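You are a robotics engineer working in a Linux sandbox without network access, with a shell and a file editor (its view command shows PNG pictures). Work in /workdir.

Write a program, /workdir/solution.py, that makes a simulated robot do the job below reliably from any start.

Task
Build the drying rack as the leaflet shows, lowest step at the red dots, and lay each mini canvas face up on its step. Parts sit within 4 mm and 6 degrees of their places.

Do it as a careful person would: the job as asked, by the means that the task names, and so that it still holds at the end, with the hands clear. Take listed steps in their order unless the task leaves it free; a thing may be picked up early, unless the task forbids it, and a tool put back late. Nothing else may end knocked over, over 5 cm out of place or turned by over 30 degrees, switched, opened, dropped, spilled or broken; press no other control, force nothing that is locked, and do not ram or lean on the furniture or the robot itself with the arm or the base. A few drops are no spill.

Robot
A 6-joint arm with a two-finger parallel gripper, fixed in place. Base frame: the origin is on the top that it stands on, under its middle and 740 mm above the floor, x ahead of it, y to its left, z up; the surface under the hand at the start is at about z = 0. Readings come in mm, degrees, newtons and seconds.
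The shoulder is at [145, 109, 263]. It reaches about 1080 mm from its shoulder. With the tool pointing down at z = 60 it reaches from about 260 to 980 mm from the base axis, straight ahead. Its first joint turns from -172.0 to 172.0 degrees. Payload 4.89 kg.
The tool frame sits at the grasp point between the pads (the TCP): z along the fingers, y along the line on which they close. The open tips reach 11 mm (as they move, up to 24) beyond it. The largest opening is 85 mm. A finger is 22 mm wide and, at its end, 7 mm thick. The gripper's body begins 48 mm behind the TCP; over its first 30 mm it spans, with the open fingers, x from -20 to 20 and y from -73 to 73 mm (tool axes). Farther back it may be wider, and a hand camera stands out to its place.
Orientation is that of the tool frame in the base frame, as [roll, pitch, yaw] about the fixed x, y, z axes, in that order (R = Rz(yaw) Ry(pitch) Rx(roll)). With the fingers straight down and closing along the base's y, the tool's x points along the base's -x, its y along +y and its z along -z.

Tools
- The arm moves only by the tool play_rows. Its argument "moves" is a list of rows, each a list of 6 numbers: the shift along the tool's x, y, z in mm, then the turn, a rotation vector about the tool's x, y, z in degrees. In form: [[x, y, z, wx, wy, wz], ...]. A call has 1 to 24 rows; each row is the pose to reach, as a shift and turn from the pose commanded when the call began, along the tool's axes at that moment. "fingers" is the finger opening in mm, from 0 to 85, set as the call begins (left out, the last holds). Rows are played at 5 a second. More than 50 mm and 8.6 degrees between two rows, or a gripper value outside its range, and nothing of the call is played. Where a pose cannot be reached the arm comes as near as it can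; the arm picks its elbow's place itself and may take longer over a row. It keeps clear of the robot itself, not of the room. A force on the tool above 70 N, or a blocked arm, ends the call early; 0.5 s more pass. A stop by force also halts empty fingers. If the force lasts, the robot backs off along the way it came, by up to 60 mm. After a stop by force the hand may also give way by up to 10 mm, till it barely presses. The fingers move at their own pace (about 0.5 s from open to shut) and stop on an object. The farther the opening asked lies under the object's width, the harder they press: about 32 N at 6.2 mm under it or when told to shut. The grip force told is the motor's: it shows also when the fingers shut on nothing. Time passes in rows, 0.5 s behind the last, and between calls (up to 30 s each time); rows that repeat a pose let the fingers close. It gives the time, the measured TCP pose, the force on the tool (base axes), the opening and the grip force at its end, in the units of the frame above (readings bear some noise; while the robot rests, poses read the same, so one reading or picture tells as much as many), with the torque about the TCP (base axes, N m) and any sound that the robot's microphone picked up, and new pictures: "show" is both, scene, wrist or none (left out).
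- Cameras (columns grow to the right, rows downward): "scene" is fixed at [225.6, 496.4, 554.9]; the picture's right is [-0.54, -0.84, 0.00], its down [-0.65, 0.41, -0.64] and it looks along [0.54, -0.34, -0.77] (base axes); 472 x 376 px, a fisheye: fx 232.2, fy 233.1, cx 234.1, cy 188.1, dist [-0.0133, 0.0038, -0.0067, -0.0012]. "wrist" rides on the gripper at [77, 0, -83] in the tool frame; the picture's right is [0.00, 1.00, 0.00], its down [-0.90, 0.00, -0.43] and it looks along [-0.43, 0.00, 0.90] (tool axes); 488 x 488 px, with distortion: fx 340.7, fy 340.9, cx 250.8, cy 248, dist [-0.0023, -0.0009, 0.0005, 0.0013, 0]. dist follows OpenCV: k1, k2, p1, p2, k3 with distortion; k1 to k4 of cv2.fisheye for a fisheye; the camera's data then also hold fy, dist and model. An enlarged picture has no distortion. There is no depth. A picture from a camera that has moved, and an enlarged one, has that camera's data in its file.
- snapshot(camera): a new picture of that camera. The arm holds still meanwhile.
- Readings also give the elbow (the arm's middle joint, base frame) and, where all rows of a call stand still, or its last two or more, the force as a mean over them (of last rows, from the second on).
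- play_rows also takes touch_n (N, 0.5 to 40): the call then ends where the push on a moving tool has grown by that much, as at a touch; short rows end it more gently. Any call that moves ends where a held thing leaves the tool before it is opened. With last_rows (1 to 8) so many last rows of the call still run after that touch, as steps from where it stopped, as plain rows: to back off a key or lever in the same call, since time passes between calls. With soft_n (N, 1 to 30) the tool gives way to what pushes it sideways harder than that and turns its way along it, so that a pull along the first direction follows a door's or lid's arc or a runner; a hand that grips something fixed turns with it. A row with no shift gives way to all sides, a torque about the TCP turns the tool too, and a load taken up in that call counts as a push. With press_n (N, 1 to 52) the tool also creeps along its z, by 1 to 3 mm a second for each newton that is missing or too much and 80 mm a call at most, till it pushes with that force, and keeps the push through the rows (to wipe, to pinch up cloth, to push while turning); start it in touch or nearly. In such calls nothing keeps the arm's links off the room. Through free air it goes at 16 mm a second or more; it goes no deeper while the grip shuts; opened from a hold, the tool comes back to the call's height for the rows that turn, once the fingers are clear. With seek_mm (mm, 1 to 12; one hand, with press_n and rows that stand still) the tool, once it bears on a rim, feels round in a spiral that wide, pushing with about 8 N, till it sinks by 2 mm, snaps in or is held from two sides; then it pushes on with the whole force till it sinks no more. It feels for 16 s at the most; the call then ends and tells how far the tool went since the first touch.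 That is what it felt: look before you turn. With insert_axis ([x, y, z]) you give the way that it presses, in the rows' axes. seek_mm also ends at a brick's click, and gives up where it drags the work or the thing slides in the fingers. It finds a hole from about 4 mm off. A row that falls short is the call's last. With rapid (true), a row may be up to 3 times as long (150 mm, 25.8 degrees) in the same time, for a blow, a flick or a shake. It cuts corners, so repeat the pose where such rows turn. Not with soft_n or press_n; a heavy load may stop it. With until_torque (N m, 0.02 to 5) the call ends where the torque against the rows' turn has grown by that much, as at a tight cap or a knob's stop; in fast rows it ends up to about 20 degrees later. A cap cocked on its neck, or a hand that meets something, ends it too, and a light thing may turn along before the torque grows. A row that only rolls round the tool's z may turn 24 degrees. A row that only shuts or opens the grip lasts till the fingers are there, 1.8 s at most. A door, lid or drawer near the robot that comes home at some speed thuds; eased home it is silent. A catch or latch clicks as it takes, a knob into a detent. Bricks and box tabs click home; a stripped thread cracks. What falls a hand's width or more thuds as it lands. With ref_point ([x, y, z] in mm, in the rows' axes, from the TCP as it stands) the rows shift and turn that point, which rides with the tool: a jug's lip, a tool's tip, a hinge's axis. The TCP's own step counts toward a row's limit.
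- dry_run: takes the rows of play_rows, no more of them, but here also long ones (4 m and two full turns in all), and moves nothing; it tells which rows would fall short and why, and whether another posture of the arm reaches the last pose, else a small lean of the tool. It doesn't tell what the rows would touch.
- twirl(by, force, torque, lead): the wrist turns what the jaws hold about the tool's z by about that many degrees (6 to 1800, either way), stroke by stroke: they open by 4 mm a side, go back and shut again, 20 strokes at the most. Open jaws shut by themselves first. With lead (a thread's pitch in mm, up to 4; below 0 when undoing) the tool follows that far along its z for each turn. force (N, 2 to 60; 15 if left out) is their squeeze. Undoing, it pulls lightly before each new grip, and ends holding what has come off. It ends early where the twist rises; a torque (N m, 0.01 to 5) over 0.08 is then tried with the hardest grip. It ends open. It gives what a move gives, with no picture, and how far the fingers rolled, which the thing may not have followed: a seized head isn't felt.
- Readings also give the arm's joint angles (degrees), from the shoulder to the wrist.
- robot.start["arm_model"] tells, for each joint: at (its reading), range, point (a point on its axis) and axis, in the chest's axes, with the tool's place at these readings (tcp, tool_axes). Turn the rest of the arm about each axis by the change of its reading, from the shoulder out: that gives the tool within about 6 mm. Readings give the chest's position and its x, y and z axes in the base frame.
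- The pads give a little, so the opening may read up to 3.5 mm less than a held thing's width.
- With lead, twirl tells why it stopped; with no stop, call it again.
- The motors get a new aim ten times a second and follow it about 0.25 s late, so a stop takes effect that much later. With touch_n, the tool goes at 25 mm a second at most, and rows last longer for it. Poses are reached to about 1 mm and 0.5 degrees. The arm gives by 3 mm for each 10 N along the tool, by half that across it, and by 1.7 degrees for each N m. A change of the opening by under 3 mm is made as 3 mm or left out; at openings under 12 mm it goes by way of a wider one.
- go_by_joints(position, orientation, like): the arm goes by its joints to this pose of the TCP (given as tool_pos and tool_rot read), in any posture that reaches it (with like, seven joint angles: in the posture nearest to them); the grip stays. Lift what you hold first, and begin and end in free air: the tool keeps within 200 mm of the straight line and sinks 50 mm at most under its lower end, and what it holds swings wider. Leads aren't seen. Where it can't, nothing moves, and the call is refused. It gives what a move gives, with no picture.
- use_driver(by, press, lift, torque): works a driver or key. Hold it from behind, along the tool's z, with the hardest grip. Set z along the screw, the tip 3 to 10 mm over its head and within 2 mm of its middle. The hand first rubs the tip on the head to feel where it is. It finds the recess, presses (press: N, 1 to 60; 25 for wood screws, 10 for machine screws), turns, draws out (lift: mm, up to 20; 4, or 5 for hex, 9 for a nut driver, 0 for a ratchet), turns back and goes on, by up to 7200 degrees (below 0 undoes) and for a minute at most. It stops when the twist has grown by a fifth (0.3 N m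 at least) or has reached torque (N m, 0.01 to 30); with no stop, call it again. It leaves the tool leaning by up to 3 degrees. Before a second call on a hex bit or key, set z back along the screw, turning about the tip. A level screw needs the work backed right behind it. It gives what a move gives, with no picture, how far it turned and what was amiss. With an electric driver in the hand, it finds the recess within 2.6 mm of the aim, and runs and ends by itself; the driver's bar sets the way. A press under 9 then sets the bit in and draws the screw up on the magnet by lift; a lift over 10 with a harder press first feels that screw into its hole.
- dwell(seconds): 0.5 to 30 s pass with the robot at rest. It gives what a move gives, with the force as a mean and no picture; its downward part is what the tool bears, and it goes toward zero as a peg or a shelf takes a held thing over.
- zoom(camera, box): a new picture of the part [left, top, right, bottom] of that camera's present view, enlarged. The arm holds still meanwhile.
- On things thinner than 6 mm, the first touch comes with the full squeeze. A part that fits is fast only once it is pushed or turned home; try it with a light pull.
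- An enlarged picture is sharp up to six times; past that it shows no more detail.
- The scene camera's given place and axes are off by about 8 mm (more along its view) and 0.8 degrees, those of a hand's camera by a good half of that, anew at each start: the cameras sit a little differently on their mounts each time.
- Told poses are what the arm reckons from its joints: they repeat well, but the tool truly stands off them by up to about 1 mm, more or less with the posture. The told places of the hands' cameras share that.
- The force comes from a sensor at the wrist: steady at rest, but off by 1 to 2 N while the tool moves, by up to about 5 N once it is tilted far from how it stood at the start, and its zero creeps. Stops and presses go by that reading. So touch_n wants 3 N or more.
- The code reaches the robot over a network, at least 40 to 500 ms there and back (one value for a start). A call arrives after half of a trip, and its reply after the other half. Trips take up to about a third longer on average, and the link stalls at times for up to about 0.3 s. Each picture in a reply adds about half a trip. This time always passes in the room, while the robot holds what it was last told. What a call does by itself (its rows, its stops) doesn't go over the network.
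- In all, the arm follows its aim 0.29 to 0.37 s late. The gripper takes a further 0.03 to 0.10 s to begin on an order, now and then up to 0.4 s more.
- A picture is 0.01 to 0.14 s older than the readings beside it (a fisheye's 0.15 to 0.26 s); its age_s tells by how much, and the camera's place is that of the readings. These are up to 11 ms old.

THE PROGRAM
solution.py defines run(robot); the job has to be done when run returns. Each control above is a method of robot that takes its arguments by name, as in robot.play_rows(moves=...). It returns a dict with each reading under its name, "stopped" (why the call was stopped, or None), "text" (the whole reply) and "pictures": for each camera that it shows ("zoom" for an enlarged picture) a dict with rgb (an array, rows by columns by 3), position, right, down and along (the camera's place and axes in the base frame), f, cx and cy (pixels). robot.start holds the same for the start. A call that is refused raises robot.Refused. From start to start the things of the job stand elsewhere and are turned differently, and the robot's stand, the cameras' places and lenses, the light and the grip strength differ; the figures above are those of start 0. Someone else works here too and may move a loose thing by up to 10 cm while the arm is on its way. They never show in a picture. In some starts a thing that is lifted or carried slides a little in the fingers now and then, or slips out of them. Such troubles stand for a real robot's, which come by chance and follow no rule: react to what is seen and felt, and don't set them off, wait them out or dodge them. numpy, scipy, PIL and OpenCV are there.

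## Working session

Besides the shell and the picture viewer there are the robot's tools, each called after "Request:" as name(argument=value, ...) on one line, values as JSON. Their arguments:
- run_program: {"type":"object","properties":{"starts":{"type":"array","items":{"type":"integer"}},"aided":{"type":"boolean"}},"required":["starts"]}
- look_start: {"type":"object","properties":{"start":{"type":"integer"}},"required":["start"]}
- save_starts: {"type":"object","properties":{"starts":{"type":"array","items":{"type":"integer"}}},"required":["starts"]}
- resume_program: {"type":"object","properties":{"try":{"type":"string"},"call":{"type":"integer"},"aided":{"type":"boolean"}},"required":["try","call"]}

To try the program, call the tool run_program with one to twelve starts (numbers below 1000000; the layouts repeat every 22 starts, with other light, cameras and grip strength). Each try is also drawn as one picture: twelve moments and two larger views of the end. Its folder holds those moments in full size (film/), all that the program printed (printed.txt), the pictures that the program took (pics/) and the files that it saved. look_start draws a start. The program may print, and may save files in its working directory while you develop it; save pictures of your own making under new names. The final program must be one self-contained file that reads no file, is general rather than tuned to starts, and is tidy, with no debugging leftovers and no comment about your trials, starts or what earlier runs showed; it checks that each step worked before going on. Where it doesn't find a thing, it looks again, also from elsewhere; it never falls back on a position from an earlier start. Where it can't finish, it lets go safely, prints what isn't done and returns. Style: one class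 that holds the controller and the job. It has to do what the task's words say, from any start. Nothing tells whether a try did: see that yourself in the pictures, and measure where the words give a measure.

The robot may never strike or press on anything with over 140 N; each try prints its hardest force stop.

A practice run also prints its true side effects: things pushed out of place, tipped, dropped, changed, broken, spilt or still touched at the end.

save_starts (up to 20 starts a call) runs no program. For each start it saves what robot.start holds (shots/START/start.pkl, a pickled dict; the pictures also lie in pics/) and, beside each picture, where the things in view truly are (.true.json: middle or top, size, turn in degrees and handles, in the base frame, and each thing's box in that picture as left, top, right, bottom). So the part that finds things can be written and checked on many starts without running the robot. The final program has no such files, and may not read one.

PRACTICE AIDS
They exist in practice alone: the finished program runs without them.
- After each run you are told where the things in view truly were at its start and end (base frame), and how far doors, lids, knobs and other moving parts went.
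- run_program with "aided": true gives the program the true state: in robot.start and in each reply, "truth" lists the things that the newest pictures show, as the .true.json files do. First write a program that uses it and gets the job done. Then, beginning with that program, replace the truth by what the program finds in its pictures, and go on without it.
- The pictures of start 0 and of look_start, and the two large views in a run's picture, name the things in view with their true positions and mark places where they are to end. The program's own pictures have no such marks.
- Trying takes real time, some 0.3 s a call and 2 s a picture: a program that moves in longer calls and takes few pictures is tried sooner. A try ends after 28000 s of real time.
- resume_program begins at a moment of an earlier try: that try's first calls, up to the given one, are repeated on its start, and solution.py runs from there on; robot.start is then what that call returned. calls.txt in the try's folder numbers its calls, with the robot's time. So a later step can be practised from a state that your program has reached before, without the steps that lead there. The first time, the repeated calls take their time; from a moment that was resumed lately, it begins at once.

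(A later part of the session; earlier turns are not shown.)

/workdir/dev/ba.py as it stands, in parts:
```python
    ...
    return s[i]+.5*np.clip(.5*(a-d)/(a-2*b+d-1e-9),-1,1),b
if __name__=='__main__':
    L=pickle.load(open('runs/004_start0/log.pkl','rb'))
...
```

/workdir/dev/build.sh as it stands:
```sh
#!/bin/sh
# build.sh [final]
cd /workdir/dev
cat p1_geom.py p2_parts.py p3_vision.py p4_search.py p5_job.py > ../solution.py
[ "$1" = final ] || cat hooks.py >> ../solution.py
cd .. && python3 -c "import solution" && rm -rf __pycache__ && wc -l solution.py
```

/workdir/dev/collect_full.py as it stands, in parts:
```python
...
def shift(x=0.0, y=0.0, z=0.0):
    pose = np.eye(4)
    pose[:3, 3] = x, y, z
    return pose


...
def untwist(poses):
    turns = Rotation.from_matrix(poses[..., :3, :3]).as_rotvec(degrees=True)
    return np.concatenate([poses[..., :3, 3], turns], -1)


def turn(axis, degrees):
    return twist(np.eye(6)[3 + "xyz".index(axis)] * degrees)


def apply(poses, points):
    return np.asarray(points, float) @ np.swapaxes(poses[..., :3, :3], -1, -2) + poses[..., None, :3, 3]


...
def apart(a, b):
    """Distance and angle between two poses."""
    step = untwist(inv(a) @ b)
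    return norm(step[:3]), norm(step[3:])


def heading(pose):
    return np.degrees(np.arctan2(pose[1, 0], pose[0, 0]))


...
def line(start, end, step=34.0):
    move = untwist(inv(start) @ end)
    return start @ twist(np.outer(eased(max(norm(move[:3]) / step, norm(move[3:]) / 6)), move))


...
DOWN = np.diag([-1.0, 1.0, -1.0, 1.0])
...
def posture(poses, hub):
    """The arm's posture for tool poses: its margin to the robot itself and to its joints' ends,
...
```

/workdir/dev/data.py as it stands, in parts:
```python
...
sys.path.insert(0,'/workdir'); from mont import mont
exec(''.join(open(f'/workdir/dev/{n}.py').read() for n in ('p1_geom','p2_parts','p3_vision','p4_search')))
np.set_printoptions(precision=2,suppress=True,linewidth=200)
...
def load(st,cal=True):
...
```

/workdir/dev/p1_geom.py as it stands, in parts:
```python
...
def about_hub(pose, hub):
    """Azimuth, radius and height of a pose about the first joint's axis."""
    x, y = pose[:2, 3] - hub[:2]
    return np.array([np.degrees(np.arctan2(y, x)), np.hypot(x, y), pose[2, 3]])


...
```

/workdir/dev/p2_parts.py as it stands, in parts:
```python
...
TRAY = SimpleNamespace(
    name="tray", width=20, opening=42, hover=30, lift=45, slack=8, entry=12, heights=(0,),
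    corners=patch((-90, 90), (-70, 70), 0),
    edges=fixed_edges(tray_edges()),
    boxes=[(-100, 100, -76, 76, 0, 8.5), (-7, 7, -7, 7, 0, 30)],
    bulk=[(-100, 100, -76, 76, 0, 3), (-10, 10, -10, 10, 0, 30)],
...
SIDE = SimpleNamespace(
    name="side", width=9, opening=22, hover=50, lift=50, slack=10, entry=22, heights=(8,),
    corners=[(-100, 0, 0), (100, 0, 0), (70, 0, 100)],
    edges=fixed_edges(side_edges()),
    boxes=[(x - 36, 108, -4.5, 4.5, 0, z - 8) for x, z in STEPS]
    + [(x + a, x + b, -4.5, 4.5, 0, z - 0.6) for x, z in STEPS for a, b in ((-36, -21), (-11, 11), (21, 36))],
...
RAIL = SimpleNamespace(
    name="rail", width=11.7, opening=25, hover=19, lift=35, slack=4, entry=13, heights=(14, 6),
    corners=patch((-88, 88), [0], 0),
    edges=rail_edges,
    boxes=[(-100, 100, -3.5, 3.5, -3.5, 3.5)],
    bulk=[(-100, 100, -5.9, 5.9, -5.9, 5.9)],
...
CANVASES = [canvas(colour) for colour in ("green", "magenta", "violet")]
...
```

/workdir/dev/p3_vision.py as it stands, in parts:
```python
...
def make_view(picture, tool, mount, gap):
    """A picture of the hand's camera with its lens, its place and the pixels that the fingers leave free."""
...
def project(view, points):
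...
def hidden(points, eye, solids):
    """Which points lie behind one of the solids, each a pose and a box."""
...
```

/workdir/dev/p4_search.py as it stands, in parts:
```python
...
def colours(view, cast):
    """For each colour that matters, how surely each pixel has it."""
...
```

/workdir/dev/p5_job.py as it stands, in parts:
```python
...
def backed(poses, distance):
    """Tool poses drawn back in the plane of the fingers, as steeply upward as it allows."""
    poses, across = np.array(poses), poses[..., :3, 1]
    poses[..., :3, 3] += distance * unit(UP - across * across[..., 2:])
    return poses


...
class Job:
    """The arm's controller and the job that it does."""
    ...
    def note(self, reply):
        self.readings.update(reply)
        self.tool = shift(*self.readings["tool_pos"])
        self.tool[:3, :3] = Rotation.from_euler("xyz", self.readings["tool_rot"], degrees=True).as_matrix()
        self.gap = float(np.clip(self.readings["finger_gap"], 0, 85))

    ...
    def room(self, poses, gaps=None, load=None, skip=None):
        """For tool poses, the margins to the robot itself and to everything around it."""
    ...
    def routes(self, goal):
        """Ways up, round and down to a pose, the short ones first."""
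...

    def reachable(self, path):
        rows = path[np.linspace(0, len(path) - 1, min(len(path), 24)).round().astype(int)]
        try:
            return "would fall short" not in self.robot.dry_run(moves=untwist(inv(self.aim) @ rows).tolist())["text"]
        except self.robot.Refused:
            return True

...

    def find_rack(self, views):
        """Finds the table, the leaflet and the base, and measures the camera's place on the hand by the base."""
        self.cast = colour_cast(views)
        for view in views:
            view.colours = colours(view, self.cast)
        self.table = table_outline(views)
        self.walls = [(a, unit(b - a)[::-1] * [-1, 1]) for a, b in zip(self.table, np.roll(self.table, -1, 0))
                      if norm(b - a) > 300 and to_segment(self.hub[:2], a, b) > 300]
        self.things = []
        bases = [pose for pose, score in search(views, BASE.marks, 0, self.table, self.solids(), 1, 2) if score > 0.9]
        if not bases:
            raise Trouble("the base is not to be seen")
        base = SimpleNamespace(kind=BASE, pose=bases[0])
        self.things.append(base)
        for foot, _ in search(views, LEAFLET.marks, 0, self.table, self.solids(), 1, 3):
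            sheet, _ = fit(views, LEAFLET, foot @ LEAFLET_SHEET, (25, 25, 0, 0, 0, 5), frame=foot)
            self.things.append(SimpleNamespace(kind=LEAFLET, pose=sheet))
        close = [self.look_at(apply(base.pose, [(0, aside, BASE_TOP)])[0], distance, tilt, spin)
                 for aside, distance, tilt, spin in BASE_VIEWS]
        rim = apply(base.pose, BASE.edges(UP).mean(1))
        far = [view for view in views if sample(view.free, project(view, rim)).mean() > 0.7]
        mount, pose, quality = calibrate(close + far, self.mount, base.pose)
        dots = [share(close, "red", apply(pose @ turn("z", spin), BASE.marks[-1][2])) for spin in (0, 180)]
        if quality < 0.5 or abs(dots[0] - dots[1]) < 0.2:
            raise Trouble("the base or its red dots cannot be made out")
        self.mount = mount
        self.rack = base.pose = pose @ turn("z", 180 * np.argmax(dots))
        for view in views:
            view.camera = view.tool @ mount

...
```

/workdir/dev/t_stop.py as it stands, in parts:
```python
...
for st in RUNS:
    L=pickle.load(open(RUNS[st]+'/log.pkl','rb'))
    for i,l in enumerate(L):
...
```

Request:
run_program(starts=[7], aided=true)

```text
start 7: the program ran to its end; ended at 549 s after 735 calls; force stops 0; side effects: none; picture: runs/013_start7/film.png
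truly, at the start (base frame, mm): drip tray middle [267.0, -355.0, 15.0], turned -93.0 degrees; stepped side middle [344.0, 86.0, 72.0], turned -83.0 degrees; stepped side middle [350.0, 41.0, 72.0], turned -83.0 degrees; wooden rail middle [157.0, 307.0, 14.0], turned -114.0 degrees; wooden rail middle [190.0, 293.0, 14.0], turned -114.0 degrees; wooden rail middle [223.0, 278.0, 14.0], turned -114.0 degrees; wooden rail middle [256.0, 263.0, 14.0], turned -114.0 degrees; wooden rail middle [289.0, 249.0, 14.0], turned -114.0 degrees; wooden rail middle [322.0, 234.0, 14.0], turned -114.0 degrees; green mini canvas middle [314.0, -539.0, 9.0], turned -98.0 degrees; magenta mini canvas middle [420.0, -619.0, 9.0], turned 93.0 degrees; violet mini canvas middle [149.0, -541.0, 9.0], turned 101.0 degrees; leaflet middle [568.0, -259.0, 133.0], turned -90.0 degrees; oak base middle [310.0, -133.0, 18.0], turned -90.0 degrees
truly, at the end (base frame, mm): drip tray middle [267.0, -359.0, 15.0], turned -93.0 degrees; stepped side middle [310.0, -45.0, 77.0], turned -90.0 degrees; stepped side middle [310.0, -221.0, 77.0], turned -90.0 degrees; wooden rail middle [157.0, 307.0, 14.0], turned -114.0 degrees; wooden rail middle [190.0, 293.0, 14.0], turned -114.0 degrees; wooden rail middle [223.0, 278.0, 14.0], turned -114.0 degrees; wooden rail middle [256.0, 263.0, 14.0], turned -114.0 degrees; wooden rail middle [289.0, 249.0, 14.0], turned -114.0 degrees; wooden rail middle [322.0, 234.0, 14.0], turned -114.0 degrees; green mini canvas middle [314.0, -539.0, 9.0], turned -98.0 degrees; magenta mini canvas middle [420.0, -619.0, 9.0], turned 93.0 degrees; violet mini canvas middle [149.0, -541.0, 9.0], turned 101.0 degrees; oak base middle [310.0, -133.0, 18.0], turned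 -90.0 degrees; leaflet middle [568.0, -259.0, 133.0], turned -90.0 degrees; side stand middle [347.0, 64.0, 13.0], turned -83.0 degrees
Taking up the tray again: the tray is not where it was
Taking up the tray again: the tray is not where it was
Taking up the tray again: the tray is not where it was
Taking up the tray again: the tray is not where it was
Taking up the tray again: the tray is not where it was
Taking up the tray again: the tray is not where it was
Taking up the side again: there is no clear way
Taking up the side again: there is no clear way
Taking up the side again: there is no clear way
Taking up the side again: there is no clear way
Taking up the side again: the side does not go down
Not in place: tray, rail, rail, rail, rail, rail, rail, green canvas, magenta canvas, violet canvas
```

```bash
cd /workdir && cat > dev/rep.py <<'EOF'
import sys,glob,pickle
sys.path.insert(0,'/workdir'); from mont import mont
exec(''.join(open(f'/workdir/dev/{n}.py').read() for n in ('p1_geom','p2_parts','p3_vision','p4_search','p5_job')))
np.set_printoptions(precision=1,suppress=True,linewidth=220)
KIND={k.name:k for k in (TRAY,SIDE,RAIL,*CANVASES)}
KEY={'tray':'drip tray','side':'stepped side','rail':'wooden rail',**{c.name:c.colour+' mini canvas' for c in CANVASES}}
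def log(run): return pickle.load(open(glob.glob(f'/workdir/runs/*{run}')[0]+'/log.pkl','rb'))
def tposes(e,name):
    out=[]
    for n,c,y,tilt,ft in e['truth']:
        if n==KEY[name]:
            out.append(shift(*c)@turn('z',y) if name=='rail' else shift(*c)@turn('z',y+180) if 'canvas' in n else shift(c[0],c[1],ft[0])@turn('z',y+90))
    return out
def terr(e,name,T):
    Ts=tposes(e,name)
    if not Ts: return '-'
    X=min((X@turn('z',f) for X in Ts for f in((0,180) if name in('rail','tray') else (0,))),key=lambda X:apart(X,T)[0]+20*norm(X[:3,0]-T[:3,0]))
    d=inv(X)@T; return '[%.1f %.1f %.1f p%.1f y%.1f]'%(*d[:3,3],-np.degrees(np.arcsin(d[2,0])),heading(d))
def view(L,n):
    e=[e for e in L if e['f']=='look' and isinstance(e['x'],dict) and e['x']['n']==n][0];x=e['x']
    m=[e['x']['mount'] for e in L if e['f']=='find_rack'][-1]
    v=make_view(dict(rgb=cv2.imdecode(x['png'],1),f=x['focal'][0],fy=x['focal'][1],cx=x['centre'][0],cy=x['centre'][1],dist=x['dist']),e['tool'],m,e['gap'])
    v.colours=colours(v,[e['x']['cast'] for e in L if e['f']=='look'][-1]); v.e=e; v.n=n; return v
def draw(v,items=(),k=2,solids=()):
    im=cv2.resize((v.rgb*(.5+.5*v.free[...,None])+(1-v.free[...,None])*[0,0,60]).clip(0,255).astype(np.uint8),None,fx=k,fy=k,interpolation=cv2.INTER_CUBIC)
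    for shape,pose,col in items:
        e=apply(pose,np.array(shape.edges(apply(inv(pose),[v.camera[:3,3]])[0]),float))
        ok=~hidden(e.mean(1),v.camera[:3,3],[*solids,*((pose,b) for b in shape.boxes)])
        for a,b in (project(v,e[ok])+.5)*k-.5:
            if min(a.min(),b.min())>-900: cv2.line(im,tuple((16*(a*.8+b*.2)).astype(int)),tuple((16*(b*.8+a*.2)).astype(int)),col,1,cv2.LINE_AA,4)
    return im
def detail(L,a=0,b=10**9):
    last=None
    for i,e in enumerate(L):
        f=e['f']
        if f=='look': last=e
        if not a<=i<b: continue
        if f=='fit':
            if e['kind']!='other': print(i,' fit',e['kind'],e['views'],'q%.2f'%e['q'],'moved',untwist(inv(e['guess'])@e['pose']),terr(last,e['kind'],e['pose']))
        elif f=='search': print(i,' search',e['colour'],e['views'][0],[round(s,2) for _,s in e['r']])
        elif f=='play':
            if e['stopped'] or 'touch_n' in e['x']['opt'] or 'fingers' in e['x']['opt']: print(i,' play',e['x']['opt'],'left',(e['tool']-e['x']['goal'])[:3,3],'gap',e['gap'],e['force'],(e['stopped'] or '')[:40],e['err'] or '')
        elif f=='reachable':
            if not e['x']: print(i,' short')
        elif f=='plan' and e['x']['r']: print(i,'PLAN',e['x']['kind'],e['x']['r'][2],'grip',untwist(inv(DOWN)@e['x']['r'][0]))
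        elif f in('seat','do','find_rack','inspect') or e['err']: print(i,f.upper(),'t%.0f call %d cpu%.0f'%(e['t'],e['calls'],e['cpu']),e['err'] or '',*([e['x']['ok'],e['x']['left']] if f=='seat' and isinstance(e['x'],dict) else []))
if __name__=='__main__':
    detail(log(sys.argv[1]),*map(int,sys.argv[2:]))
EOF
python3 dev/rep.py 013_start7 | head -90 | cut -c1-170
```

```text
25  search wood 0 [1.33]
26  search white 0 [0.59]
60 FIND_RACK t65 call 42 cpu3 
61  search walnut 0 [0.9, 0.9, 0.89, 0.89, 0.85, 0.82, 0.62, 0.55]
62  search walnut 0 [0.9, 0.9, 0.9, 0.88, 0.88, 0.85, 0.63, 0.49]
71  search walnut 12 [0.89, 0.88, 0.85, 0.82, 0.8, 0.73, 0.36]
72  search walnut 12 [0.84, 0.83, 0.82, 0.82, 0.81, 0.75, 0.36]
73  fit rail [12, 13] q0.62 moved [-3.4 -3.2  0.  -0.  -0.  -0.1] [-0.5 0.3 0.0 p-0.0 y-0.1]
74  fit rail [12, 13] q0.62 moved [-3.6 -3.4  0.  -0.   0.  -0.1] [0.2 0.5 0.0 p0.0 y-0.1]
75  fit rail [12, 13] q0.62 moved [-1.1 -2.5  0.  -0.   0.  -0.1] [-0.1 0.2 0.0 p0.0 y-0.1]
76  fit rail [12, 13] q0.48 moved [ 0.9 -0.8 -0.  -0.  -0.  -0.2] [1.9 1.8 -8.0 p-0.0 y-0.2]
77  fit rail [12, 13] q0.46 moved [-3.6 -0.6  0.  -0.  -0.  -0.3] [-1.6 2.5 -8.0 p-0.0 y-0.3]
78  fit rail [12, 13] q0.41 moved [ 0.3 -0.8 -0.  -0.   0.   0.5] [-1.7 3.8 -8.0 p0.0 y0.5]
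79 INSPECT t76 call 48 cpu2 
80  search bright 0 [0.99, 0.96, 0.62, 0.61]
89  search bright 14 [1.0, 0.99, 0.32]
90  fit side [14, 15] q0.63 moved [-0.5 -0.9 -0.   0.  -0.   1. ] [0.6 0.0 -0.0 p-0.0 y0.0]
91  fit side [14, 15] q0.61 moved [ 1.9 -0.7 -0.  -0.  -0.   1. ] [0.0 0.5 -0.0 p-0.0 y-0.0]
92 INSPECT t85 call 54 cpu1 
93  search black 0 [0.96, 0.31, 0.29]
102  search black 16 [0.88, 0.29]
103  fit tray [16, 17] q0.62 moved [-2.1  2.  -0.   0.   0.  -0.9] [1.0 0.2 -0.0 p0.0 y-0.9]
104 INSPECT t93 call 60 cpu1 
105  search green 0 [1.13]
114  search green 18 [1.08]
115  fit green canvas [18, 19] q0.72 moved [ 3.7  1.9 -0.   0.   0.   3.4] [0.0 0.1 -0.5 p0.0 y-0.6]
116 INSPECT t100 call 66 cpu1 
117  search magenta 0 [1.09, 0.26, 0.25]
126  search magenta 20 [1.11]
127  fit magenta canvas [20, 21] q0.65 moved [ 4.6  2.7  0.  -0.  -0.   0.2] [0.5 -0.1 -0.5 p-0.0 y0.2]
128 INSPECT t106 call 72 cpu1 
129  search violet 0 [1.15]
138  search violet 22 [1.0]
139  fit violet canvas [22, 23] q0.51 moved [-2.9 -3.8 -0.   0.  -0.  -1.2] [-0.1 -0.3 -0.5 p-0.0 y-0.2]
140 INSPECT t113 call 78 cpu1 
141 PLAN tray True grip [ -2.2   0.  -32.3   0.   10.    0. ]
142  play {'fingers': 42} left [ 0.1  0.  -0.1] gap 42.0 [-0.1, 0.4, 0.1]  
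148  fit tray [24] q0.57 moved [-1.6 -0.5  0.   0.  -0.   0.3] [-0.6 -0.3 0.0 p0.0 y-0.6]
150  play {'touch_n': 5} left [0.3 0.2 0.3] gap 42.0 [-1.4, -0.5, -0.4]  
151  play {'fingers': 13} left [0.3 0.2 0.2] gap 22.1 [-0.9, -0.3, -0.5]  
152  play {'fingers': 42} left [0.2 0.3 0.1] gap 42.0 [-0.9, -0.2, -0.5]  
154 PICK t135 call 88 cpu0 Trouble('the tray is not where it was')
155 DO t135 call 88 cpu0 Trouble('the tray is not where it was')
164  search black 25 [0.93, 0.24]
165  fit tray [25, 26] q0.64 moved [-2.3 -1.8 -0.   0.  -0.  -0.1] [0.7 -0.6 -0.0 p-0.0 y-0.1]
166 INSPECT t142 call 94 cpu1 
167 PLAN tray True grip [  -2.2   -0.   -32.3  -15.7   -0.  -179.3]
168  play {'fingers': 42} left [0.1 0.  0.1] gap 42.0 [-0.7, 0.1, 0.2]  
174  fit tray [27] q0.55 moved [-0.3 -0.   0.  -0.   0.  -0.3] [0.4 -0.6 -0.0 p-0.0 y-0.4]
176  play {'touch_n': 5} left [-0.3 -0.1  0.6] gap 42.0 [-0.9, -0.7, 0.5]  
177  play {'fingers': 13} left [-0.4 -0.1  0.6] gap 22.1 [-0.5, -0.2, 0.0]  
178  play {'fingers': 42} left [-0.4 -0.1  0.5] gap 42.0 [-0.6, -0.1, -0.1]  
180 PICK t166 call 105 cpu0 Trouble('the tray is not where it was')
181 DO t166 call 105 cpu1 Trouble('the tray is not where it was')
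190  search black 28 [0.93, 0.21]
191  fit tray [28, 29] q0.64 moved [ 2.3 -3.3 -0.   0.   0.  -0.5] [-0.9 0.6 -0.0 p0.0 y-0.5]
192 INSPECT t177 call 112 cpu1 
193 PLAN tray True grip [ -2.2   0.  -32.3   0.   10.    0. ]
194  play {'fingers': 42} left [0.1 0.  0. ] gap 42.0 [-1.0, -0.8, 0.0]  
200  fit tray [30] q0.61 moved [ 0.4  0.1 -0.   0.   0.  -0. ] [-0.5 0.6 -0.0 p0.0 y-0.5]
202  play {'touch_n': 5} left [0.2 0.  0.3] gap 42.0 [-0.3, 0.4, 1.1]  
203  play {'fingers': 13} left [0.2 0.  0.2] gap 22.1 [-0.2, 0.8, 0.7]  
204  play {'fingers': 42} left [0.2 0.  0.2] gap 42.0 [-0.3, 0.5, 0.6]  
206 PICK t202 call 124 cpu0 Trouble('the tray is not where it was')
207 DO t202 call 124 cpu1 Trouble('the tray is not where it was')
216  search black 31 [0.93, 0.24]
217  fit tray [31, 32] q0.64 moved [-2.4  2.4 -0.  -0.  -0.  -1. ] [0.8 -0.4 -0.0 p-0.0 y-1.0]
218 INSPECT t212 call 131 cpu1 
219 PLAN tray True grip [  -2.2   -0.   -32.3  -15.7   -0.  -179.3]
220  play {'fingers': 42} left [0.1 0.  0. ] gap 42.0 [-0.3, -0.7, -0.1]  
226  fit tray [33] q0.56 moved [-0.8 -0.1  0.  -0.  -0.   0.5] [0.0 -0.5 0.0 p-0.0 y-0.5]
228  play {'touch_n': 5} left [-0.1  0.6 -0.2] gap 42.0 [-0.9, -0.6, -0.3]  
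229  play {'fingers': 13} left [-0.1  0.6 -0.3] gap 22.1 [-0.9, -0.7, 0.2]  
230  play {'fingers': 42} left [-0.1  0.5 -0.2] gap 42.0 [-0.9, -1.1, 0.1]  
232 PICK t236 call 142 cpu0 Trouble('the tray is not where it was')
233 DO t236 call 142 cpu1 Trouble('the tray is not where it was')
242  search black 34 [0.93, 0.22]
243  fit tray [34, 35] q0.66 moved [-3.4  2.9  0.  -0.  -0.  -0.4] [-0.2 0.1 0.0 p-0.0 y-0.4]
244 INSPECT t247 call 149 cpu1 
245 PLAN tray True grip [ -2.2   0.  -32.3   0.   10.    0. ]
246  play {'fingers': 42} left [0.1 0.  0. ] gap 42.0 [-1.3, -0.4, -0.2]  
252  fit tray [36] q0.57 moved [-0.6 -0.8 -0.   0.  -0.  -0. ] [-0.8 -0.7 0.0 p-0.0 y-0.5]
254  play {'touch_n': 5} left [-0.2 -0.2  0.1] gap 42.0 [-1.0, -0.5, -0.1]  
255  play {'fingers': 13} left [-0.2 -0.2  0.1] gap 22.1 [-1.6, -1.5, -0.5]  
256  play {'fingers': 42} left [-0.2 -0.2  0.1] gap 42.0 [-1.4, -1.4, -0.5]  
258 PICK t268 call 159 cpu0 Trouble('the tray is not where it was')
259 DO t268 call 159 cpu1 Trouble('the tray is not where it was')
268  search black 37 [0.92, 0.22]
269  fit tray [37, 38] q0.68 moved [-3.  -1.   0.  -0.  -0.  -0.5] [-0.0 0.2 0.0 p-0.0 y-0.5]
270 INSPECT t275 call 165 cpu1 Traceback (most recent call last):
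  File "/workdir/dev/rep.py", line 48, in <module>
    detail(log(sys.argv[1]),*map(int,sys.argv[2:]))
    ~~~~~~^^^^^^^^^^^^^^^^^^^^^^^^^^^^^^^^^^^^^^^^^
  File "/workdir/dev/rep.py", line 39, in detail
    if e['kind']!='other': print(i,' fit',e['kind'],e['views'],'q%.2f'%e['q'],'moved',untwist(inv(e['guess'])@e['pose']),terr(last,e['kind'],e['pose']))
                           ~~~~~^^^^^^^^^^^^^^^^^^^^^^^^^^^^^^^^^^^^^^^^^^^^^^^^^^^^^^^^^^^^^^^^^^^^^^^^^^^^^^^^^^^^^^^^^^^^^^^^^^^^^^^^^^^^^^^^^^^^^^^^
BrokenPipeError: [Errno 32] Broken pipe
```

```bash
cd /workdir && python3 dev/rep.py 013_start7 271 | grep -v fingers | cut -c1-170 | awk 'NR>6' | head -100
```

```text
288  short
289  short
290  short
291  short
292  short
293  short
294  short
295  short
296  short
297  short
298  short
299  short
300  short
301  short
302  short
303  short
304  short
305  short
306  short
307  short
308  short
309  short
310  short
311  short
312  short
313  short
314  short
315  short
316  short
317  short
318  short
319  short
320  short
321  short
322  short
323  short
324  short
325  short
326  short
327  short
328  short
329  short
330  short
331  short
332  short
333  short
334  short
335  short
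336  short
337  short
338  short
339  short
340  short
341  short
342  short
343  short
344  short
345  short
346  short
347  short
348  short
349  short
350  short
351  short
352  short
353  short
354  short
355  short
356  short
357  short
358  short
359  short
360  short
361  short
362  short
363  short
364  short
365  short
366  short
367  short
368  short
369  short
370  short
371  short
372  short
373  short
374  short
375  short
376  short
377  short
378  short
379  short
380  short
381  short
382  short
383  short
384  short
385  short
386  short
387  short
```

```bash
cd /workdir && sed -i "s/            if not e\['x'\]: print(i,' short')/            if e['x'] is not True and L[i-1]['f']!='reachable': print(i,' short',e['x'])/" dev/rep.py && python3 dev/rep.py 013_start7 271 | grep -v fingers | cut -c1-170 | head -90; sed -n 183,188p runs/013_start7/calls.txt | cut -c1-400
```

```text
271 PLAN tray True grip [  -2.2   -0.   -32.3  -15.7   -0.  -179.3]
278  fit tray [39] q0.55 moved [-0.  -0.8  0.  -0.   0.   0. ] [-0.1 -0.7 0.0 p0.0 y-0.5]
280  play {'touch_n': 5} left [ 0.2  0.1 -0.2] gap 42.0 [-0.9, -0.5, -0.3]  
284 PICK t299 call 176 cpu0 Trouble('the tray is not where it was')
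285 DO t299 call 176 cpu1 Trouble('the tray is not where it was')
286 PLAN side True grip [-10.   0. -82.   0.   0.   0.]
288  short False
400 TRAVEL t301 call 289 cpu4 Trouble('there is no clear way')
401 PICK t301 call 289 cpu4 Trouble('there is no clear way')
402 DO t301 call 289 cpu4 Trouble('there is no clear way')
403 PLAN side True grip [-10.   0. -82.   0.   0.   0.]
405  short False
517 TRAVEL t314 call 402 cpu3 Trouble('there is no clear way')
518 PICK t314 call 402 cpu3 Trouble('there is no clear way')
519 DO t314 call 402 cpu3 Trouble('there is no clear way')
520 PLAN side True grip [-10.   0. -82.   0.   0.   0.]
522  short False
634 TRAVEL t327 call 515 cpu3 Trouble('there is no clear way')
635 PICK t327 call 515 cpu3 Trouble('there is no clear way')
636 DO t327 call 515 cpu3 Trouble('there is no clear way')
637 PLAN side True grip [-10.   0. -82.   0.   0.   0.]
639  short False
751 TRAVEL t340 call 628 cpu4 Trouble('there is no clear way')
752 PICK t340 call 628 cpu4 Trouble('there is no clear way')
753 DO t340 call 628 cpu4 Trouble('there is no clear way')
754 PLAN side True grip [ -10.5   -0.   -92.    -9.4   -0.  -179.8]
761  fit side [40] q0.60 moved [ 0.3 -0.3 -0.   0.   0.  -0.1] [0.3 0.2 -0.0 p-0.0 y-0.1]
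763  play {'touch_n': 5} left [-0.1  0.3 -0.2] gap 22.1 [-1.1, -0.8, 0.7]  
768  fit side [41] q0.55 moved [-0.4 -0.  -0.1  0.   0.1 -0.3] [-0.5 -0.1 -0.3 p0.1 y-0.1]
769  fit side [41] q0.55 moved [-0.5 -0.  -0.1  0.   0.1 -0.3] [-0.7 -0.0 -0.3 p0.1 y-0.1]
775  fit side [42] q0.58 moved [-0.1  0.  -0.1  0.   0.  -0. ] [-0.3 0.3 -0.2 p-0.1 y-0.1]
776  fit side [42] q0.58 moved [-0.2  0.1 -0.1  0.   0.1 -0. ] [-0.3 0.3 -0.2 p-0.1 y-0.1]
779  play {'touch_n': 5} left [-0.2 -0.4  3.1] gap 8.8 [-1.4, -1.0, 1.1] stopped in row 19: the force on the tool 
780 SEAT t390 call 646 cpu0  True [-0.7 -0.2 -0.9]
792  fit side [43, 44] q0.62 moved [ 0.3  0.   0.  -0.2 -0.2  0. ] [-0.5 -0.1 -0.5 p0.1 y-0.1]
793  fit side [43, 44] q0.63 moved [ 0.6 -0.2  0.2 -0.4 -0.4 -0. ] [-0.3 -0.4 -0.2 p-0.0 y-0.1]
795 DO t404 call 655 cpu1 
796 PLAN side True grip [-10.5   0.  -82.    0.    6.    0. ]
803  fit side [45] q0.62 moved [-0.2 -0.  -0.  -0.  -0.  -0. ] [0.3 0.0 -0.0 p-0.0 y-0.0]
805  play {'touch_n': 5} left [0.3 0.4 0.2] gap 22.3 [-1.3, -0.9, 0.7]  
810  fit side [46] q0.52 moved [-0.2  0.  -0.2 -0.  -0.  -0.2] [0.4 0.6 -0.3 p-0.2 y-0.1]
811  fit side [46] q0.53 moved [-0.2 -0.  -0.2 -0.1 -0.  -0.2] [0.4 0.5 -0.3 p-0.2 y-0.1]
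817  fit side [47] q0.53 moved [-0.  -0.1 -0.1 -0.   0.  -0. ] [-0.4 -0.3 0.5 p0.1 y0.1]
818  fit side [47] q0.53 moved [-0.3 -0.2 -0.3 -0.1  0.3 -0.1] [-0.6 -0.4 0.3 p0.3 y0.0]
821  play {'touch_n': 5} left [ 0.   0.4 15.2] gap 8.8 [-1.3, -1.0, -0.8] stopped in row 10: the force on the tool 
822  play {'touch_n': 8} left [-0.4 -0.4 14.3] gap 8.8 [-4.1, -0.8, 0.0] stopped in row 5: the force on the tool  
825  play {'touch_n': 5} left [ 1.1  0.1 11.9] gap 8.8 [-0.9, -0.9, 0.8] stopped in row 13: the force on the tool 
826  play {'touch_n': 8} left [-0.1  0.  11.9] gap 8.8 [-0.3, -1.3, -0.6] stopped in row 5: the force on the tool  
829  play {'touch_n': 5} left [ 0.2 -0.2 11.2] gap 8.8 [-2.0, -0.6, 1.0] stopped in row 14: the force on the tool 
830  play {'touch_n': 8} left [-0.1  0.  11.1] gap 8.8 [-0.9, -0.7, 1.2] stopped in row 4: the force on the tool  
833  play {'touch_n': 5} left [-0.4  0.1 18.9] gap 9.2 [-0.8, -3.0, -1.2] stopped in row 8: the force on the tool  
834  play {'touch_n': 8} left [ 0.4  0.1 11.5] gap 9.2 [-0.7, -1.1, 1.8] stopped in row 9: the force on the tool  
835  play {'touch_n': 8} left [ 0.2 -0.4 11.5] gap 8.8 [-0.4, -0.5, 0.6] stopped in row 5: the force on the tool  
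838  play {'touch_n': 5} left [-1.2  0.7 11.4] gap 9.2 [-1.8, -0.9, -0.5] stopped in row 13: the force on the tool 
839  play {'touch_n': 8} left [-0.1  0.  11. ] gap 9.2 [-4.5, -0.8, 0.6] stopped in row 5: the force on the tool  
842  play {'touch_n': 5} left [ 0.9 -0.5 11.4] gap 8.8 [-1.2, -0.6, 0.2] stopped in row 13: the force on the tool 
843  play {'touch_n': 8} left [ 0.   0.1 11.4] gap 8.8 [-0.5, -0.8, 0.5] stopped in row 4: the force on the tool  
846  play {'touch_n': 5} left [ 0.4  0.1 10.3] gap 8.8 [-1.1, -0.7, 0.9] stopped in row 14: the force on the tool 
847  play {'touch_n': 8} left [ 0.  -0.  10.3] gap 8.8 [-0.3, -0.7, 0.7] stopped in row 4: the force on the tool  
849 SEAT t486 call 698 cpu0  False [-3.2  0.9 21.9]
850 DO t486 call 698 cpu1 Trouble('the side does not go down')
855  fit side [48] q0.42 moved [ 0.5  0.  -0.6 -0.  -0.1  0.2] [1.1 0.6 6.8 p-0.4 y-0.6]
856  fit side [48] q0.53 moved [ 3.7  0.1 -0.1 -0.  -3.9  0.2] [4.4 0.6 7.3 p-4.2 y-0.7]
858  play {'touch_n': 5} left [ 0.4 -0.  89.1] gap 8.8 [-0.8, -0.4, 1.3] stopped in row 12: the force on the tool 
862 PLAN side True grip [-10.5   0.  -82.    0.    6.    0. ]
869  fit side [49] q0.57 moved [ 1.1  0.1 -0.  -0.   0.  -0. ] [5.7 0.4 -1.2 p-4.1 y-0.7]
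871  play {'touch_n': 5} left [-0.7 -0.7 -0. ] gap 22.3 [-0.5, -0.3, 0.1]  
876  fit side [50] q0.40 moved [ 0.4  0.   0.6 -0.1  0.  -0.2] [5.3 0.4 -0.6 p-4.1 y-0.7]
877  fit side [50] q0.50 moved [-3.2  0.   1.3 -0.1  3.4 -0.2] [1.7 0.4 -0.2 p-0.7 y-0.7]
883  fit side [51] q0.53 moved [-0.5 -0.2  0.2 -0.1  0.2 -0. ] [-0.7 -0.4 0.8 p0.2 y-0.1]
884  fit side [51] q0.54 moved [-1.  -0.3  0.1 -0.1  0.5 -0.1] [-1.2 -0.5 0.8 p0.5 y-0.1]
887  play {'touch_n': 5} left [-0.4 -0.2  3.4] gap 8.8 [-0.1, -0.1, 1.0] stopped in row 18: the force on the tool 
888 SEAT t533 call 721 cpu0  True [-0.3  0.1 -0.6]
900  fit side [52, 53] q0.63 moved [ 0.4  0.7 -0.5 -0.1  0.   0. ] [0.4 0.9 -0.6 p-0.0 y-0.1]
901  fit side [52, 53] q0.63 moved [ 0.4  0.8 -0.8 -0.1  0.   0. ] [0.4 1.0 -0.9 p-0.0 y-0.1]
903 DO t544 call 729 cpu1 
912  fit side [54, 55] q0.62 moved [ 0.2 -0.   0.2 -0.1 -0.1  0. ] [-0.3 -0.2 -0.3 p0.1 y-0.1]
913  fit side [54, 55] q0.62 moved [ 0.5 -0.2  0.5 -0.2 -0.3 -0. ] [-0.1 -0.4 0.1 p-0.1 y-0.1]
914  fit side [54, 55] q0.65 moved [-0.3 -0.4  0.  -0.  -0.   0. ] [0.1 0.5 -0.6 p-0.0 y-0.1]
915  fit side [54, 55] q0.65 moved [-0.3 -0.5  0.  -0.1  0.   0. ] [0.1 0.4 -0.6 p-0.0 y-0.1]
183 302.1 s dry_run
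184 302.2 s dry_run
185 302.3 s dry_run
186 302.4 s dry_run
187 302.5 s dry_run
188 302.6 s dry_run
```

```bash
cd /workdir && python3 - <<'EOF'
import pickle,glob,numpy as np
for d in sorted(glob.glob('runs/01[12]_start*')):
    L=pickle.load(open(d+'/log.pkl','rb')); out=[]
    for l in L:
        if l[0] in('stepped side touch','stepped side left'):
            t=min((t for t in l[7] if t[0]=='stepped side'),key=lambda t:np.hypot(t[1][0]-l[2][0],t[1][1]-l[2][1]))
            out.append(f'{l[0][-5:]} z{t[1][2]:.0f} tilt{t[3]}')
    print(d[5:],out)
EOF
cat > solution.py <<'EOF'
import numpy as np
from scipy.spatial.transform import Rotation as R
def run(robot):
    print(robot.start['text'][:600])
    r=robot.play_rows(moves=[[0]*6])
    T=np.eye(4);T[:3,3]=r['tool_pos'];T[:3,:3]=R.from_euler('xyz',r['tool_rot'],degrees=True).as_matrix()
    print(r['joint angles'])
    G=np.eye(4);G[:3,:3]=R.from_euler('z',-173,degrees=True).as_matrix()@np.diag([-1,1,-1])
    for flip in (0,180):
        X=G.copy();X[:3,:3]=X[:3,:3]@R.from_euler('z',flip,degrees=True).as_matrix();X[:3,3]=[360,42,170]
        D=np.linalg.inv(T)@X
        print(robot.dry_run(moves=[[*D[:3,3],*R.from_matrix(D[:3,:3]).as_rotvec(degrees=True)]])['text'][:500])
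EOF
```

```text
011_start10 ['touch z88 tilt1', ' left z77 tilt0', 'touch z77 tilt0', ' left z77 tilt0']
012_start11 ['touch z86 tilt4', ' left z85 tilt4', 'touch z77 tilt0', ' left z77 tilt0']
012_start12 ['touch z77 tilt0', ' left z77 tilt0', 'touch z77 tilt0', ' left z77 tilt0']
012_start13 ['touch z89 tilt2', ' left z77 tilt0', 'touch z77 tilt0', ' left z77 tilt0']
012_start14 []
012_start15 ['touch z77 tilt0', ' left z77 tilt0']
012_start16 ['touch z77 tilt0', ' left z77 tilt0', 'touch z77 tilt0', ' left z77 tilt0']
012_start18 ['touch z77 tilt0', ' left z77 tilt0', 'touch z77 tilt0', ' left z77 tilt0']
012_start19 []
012_start7 ['touch z77 tilt0', ' left z77 tilt0', 'touch z90 tilt0', ' left z77 tilt0']
012_start8 []
012_start9 []
```

```bash
cd /workdir && python3 - <<'EOF'
exec(open('dev/rep.py').read().split("if __name__")[0])
L=log('013_start7'); hub=np.array([60,0,263.])
for i in (285,286,400): print(L[i]['tool'].round(2), about_hub(L[i]['tool'],hub), posture(L[i]['tool'],hub)[0])
x=L[286]['x']; P=backed(x['pose']@x['r'][0],80); print(P.round(2),posture(P,hub)[0],posture(x['r'][1]@x['r'][0],hub)[0])
EOF
sed -n 172,180p runs/013_start7/calls.txt
```

```text
[[   1.    -0.1   -0.2  268.9]
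 [  -0.1   -1.     0.  -358.6]
 [  -0.2    0.    -1.    92. ]
 [   0.     0.     0.     1. ]] [-59.8 415.   92. ] 85.35349943886192
[[   1.    -0.1   -0.2  268.9]
 [  -0.1   -1.     0.  -358.6]
 [  -0.2    0.    -1.    92. ]
 [   0.     0.     0.     1. ]] [-59.8 415.   92. ] 85.35349943886192
[[   1.    -0.1   -0.2  268.9]
 [  -0.1   -1.     0.  -358.7]
 [  -0.2    0.    -1.    92. ]
 [   0.     0.     0.     1. ]] [-59.8 415.1  92. ] 85.34667782921412
[[ -1.   -0.1   0.  359.9]
 [ -0.1   1.   -0.   42.7]
 [ -0.   -0.   -1.  170. ]
 [  0.    0.    0.    1. ]] 69.68134494375693 69.01660370797708
172 288.8 s play_rows
173 293.7 s play_rows
174 295.2 s play_rows
175 296.7 s play_rows
176 299.1 s play_rows
177 300.7 s play_rows
178 301.2 s dry_run
179 301.5 s dry_run
180 301.6 s dry_run
```

```bash
cd /workdir && dev/build.sh final && cat >> solution.py <<'EOF'
def run(robot):
    j=Job.__new__(Job); j.robot=robot; j.readings={}; j.note(robot.start); j.aim=j.tool; j.hub=np.array([60,0,263.]); j.held=None; j.walls=[]; j.things=[]
    print(robot.start['joint angles'])
    goal=shift(360,42.7,170)@turn('z',7)@DOWN; n=0
    for path in j.routes(goal):
        if j.room(path)[0].min()>15:
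            rows = path[np.linspace(0, len(path) - 1, min(len(path), 24)).round().astype(int)]
            print(len(path),robot.dry_run(moves=untwist(inv(j.aim) @ rows).tolist())["text"][:700]); n+=1
            if n>1: break
EOF
```

```text
1122 solution.py
```

Request:
resume_program(try="013_start7", call=177)

```text
start 7: the program ran to its end; ended at 301 s after 2 calls; force stops 0; side effects: none; picture: runs/014_start7/film.png
truly, at the start (base frame, mm): drip tray middle [267.0, -355.0, 15.0], turned -93.0 degrees; stepped side middle [344.0, 86.0, 72.0], turned -83.0 degrees; stepped side middle [350.0, 41.0, 72.0], turned -83.0 degrees; wooden rail middle [157.0, 307.0, 14.0], turned -114.0 degrees; wooden rail middle [190.0, 293.0, 14.0], turned -114.0 degrees; wooden rail middle [223.0, 278.0, 14.0], turned -114.0 degrees; wooden rail middle [256.0, 263.0, 14.0], turned -114.0 degrees; wooden rail middle [289.0, 249.0, 14.0], turned -114.0 degrees; wooden rail middle [322.0, 234.0, 14.0], turned -114.0 degrees; green mini canvas middle [314.0, -539.0, 9.0], turned -98.0 degrees; magenta mini canvas middle [420.0, -619.0, 9.0], turned 93.0 degrees; violet mini canvas middle [149.0, -541.0, 9.0], turned 101.0 degrees; leaflet middle [568.0, -259.0, 133.0], turned -90.0 degrees; oak base middle [310.0, -133.0, 18.0], turned -90.0 degrees
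truly, at the end (base frame, mm): drip tray middle [267.0, -359.0, 15.0], turned -93.0 degrees; stepped side middle [344.0, 86.0, 72.0], turned -83.0 degrees; stepped side middle [350.0, 41.0, 72.0], turned -83.0 degrees; wooden rail middle [157.0, 307.0, 14.0], turned -114.0 degrees; wooden rail middle [190.0, 293.0, 14.0], turned -114.0 degrees; wooden rail middle [223.0, 278.0, 14.0], turned -114.0 degrees; wooden rail middle [256.0, 263.0, 14.0], turned -114.0 degrees; wooden rail middle [289.0, 249.0, 14.0], turned -114.0 degrees; wooden rail middle [322.0, 234.0, 14.0], turned -114.0 degrees; green mini canvas middle [314.0, -539.0, 9.0], turned -98.0 degrees; magenta mini canvas middle [420.0, -619.0, 9.0], turned 93.0 degrees; violet mini canvas middle [149.0, -541.0, 9.0], turned 101.0 degrees; oak base middle [310.0, -133.0, 18.0], turned -90.0 degrees; leaflet middle [568.0, -259.0, 133.0], turned -90.0 degrees; side stand middle [347.0, 64.0, 13.0], turned -83.0 degrees
[-73.0, 15.8, 0.0, 133.2, 145.8, 99.3, 110.8]
42 would fall short: row 23, 24 (row 23: joint 6 at its end (1 is at the shoulder); short by 10.0 mm and 162.0 degrees; another posture of the arm reaches the last pose)
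47 would fall short: row 20, 21, 22, 23, 24 (row 20: joint 6 at its end (1 is at the shoulder); short by 14.0 mm and 169.0 degrees; another posture of the arm reaches the last pose)
```

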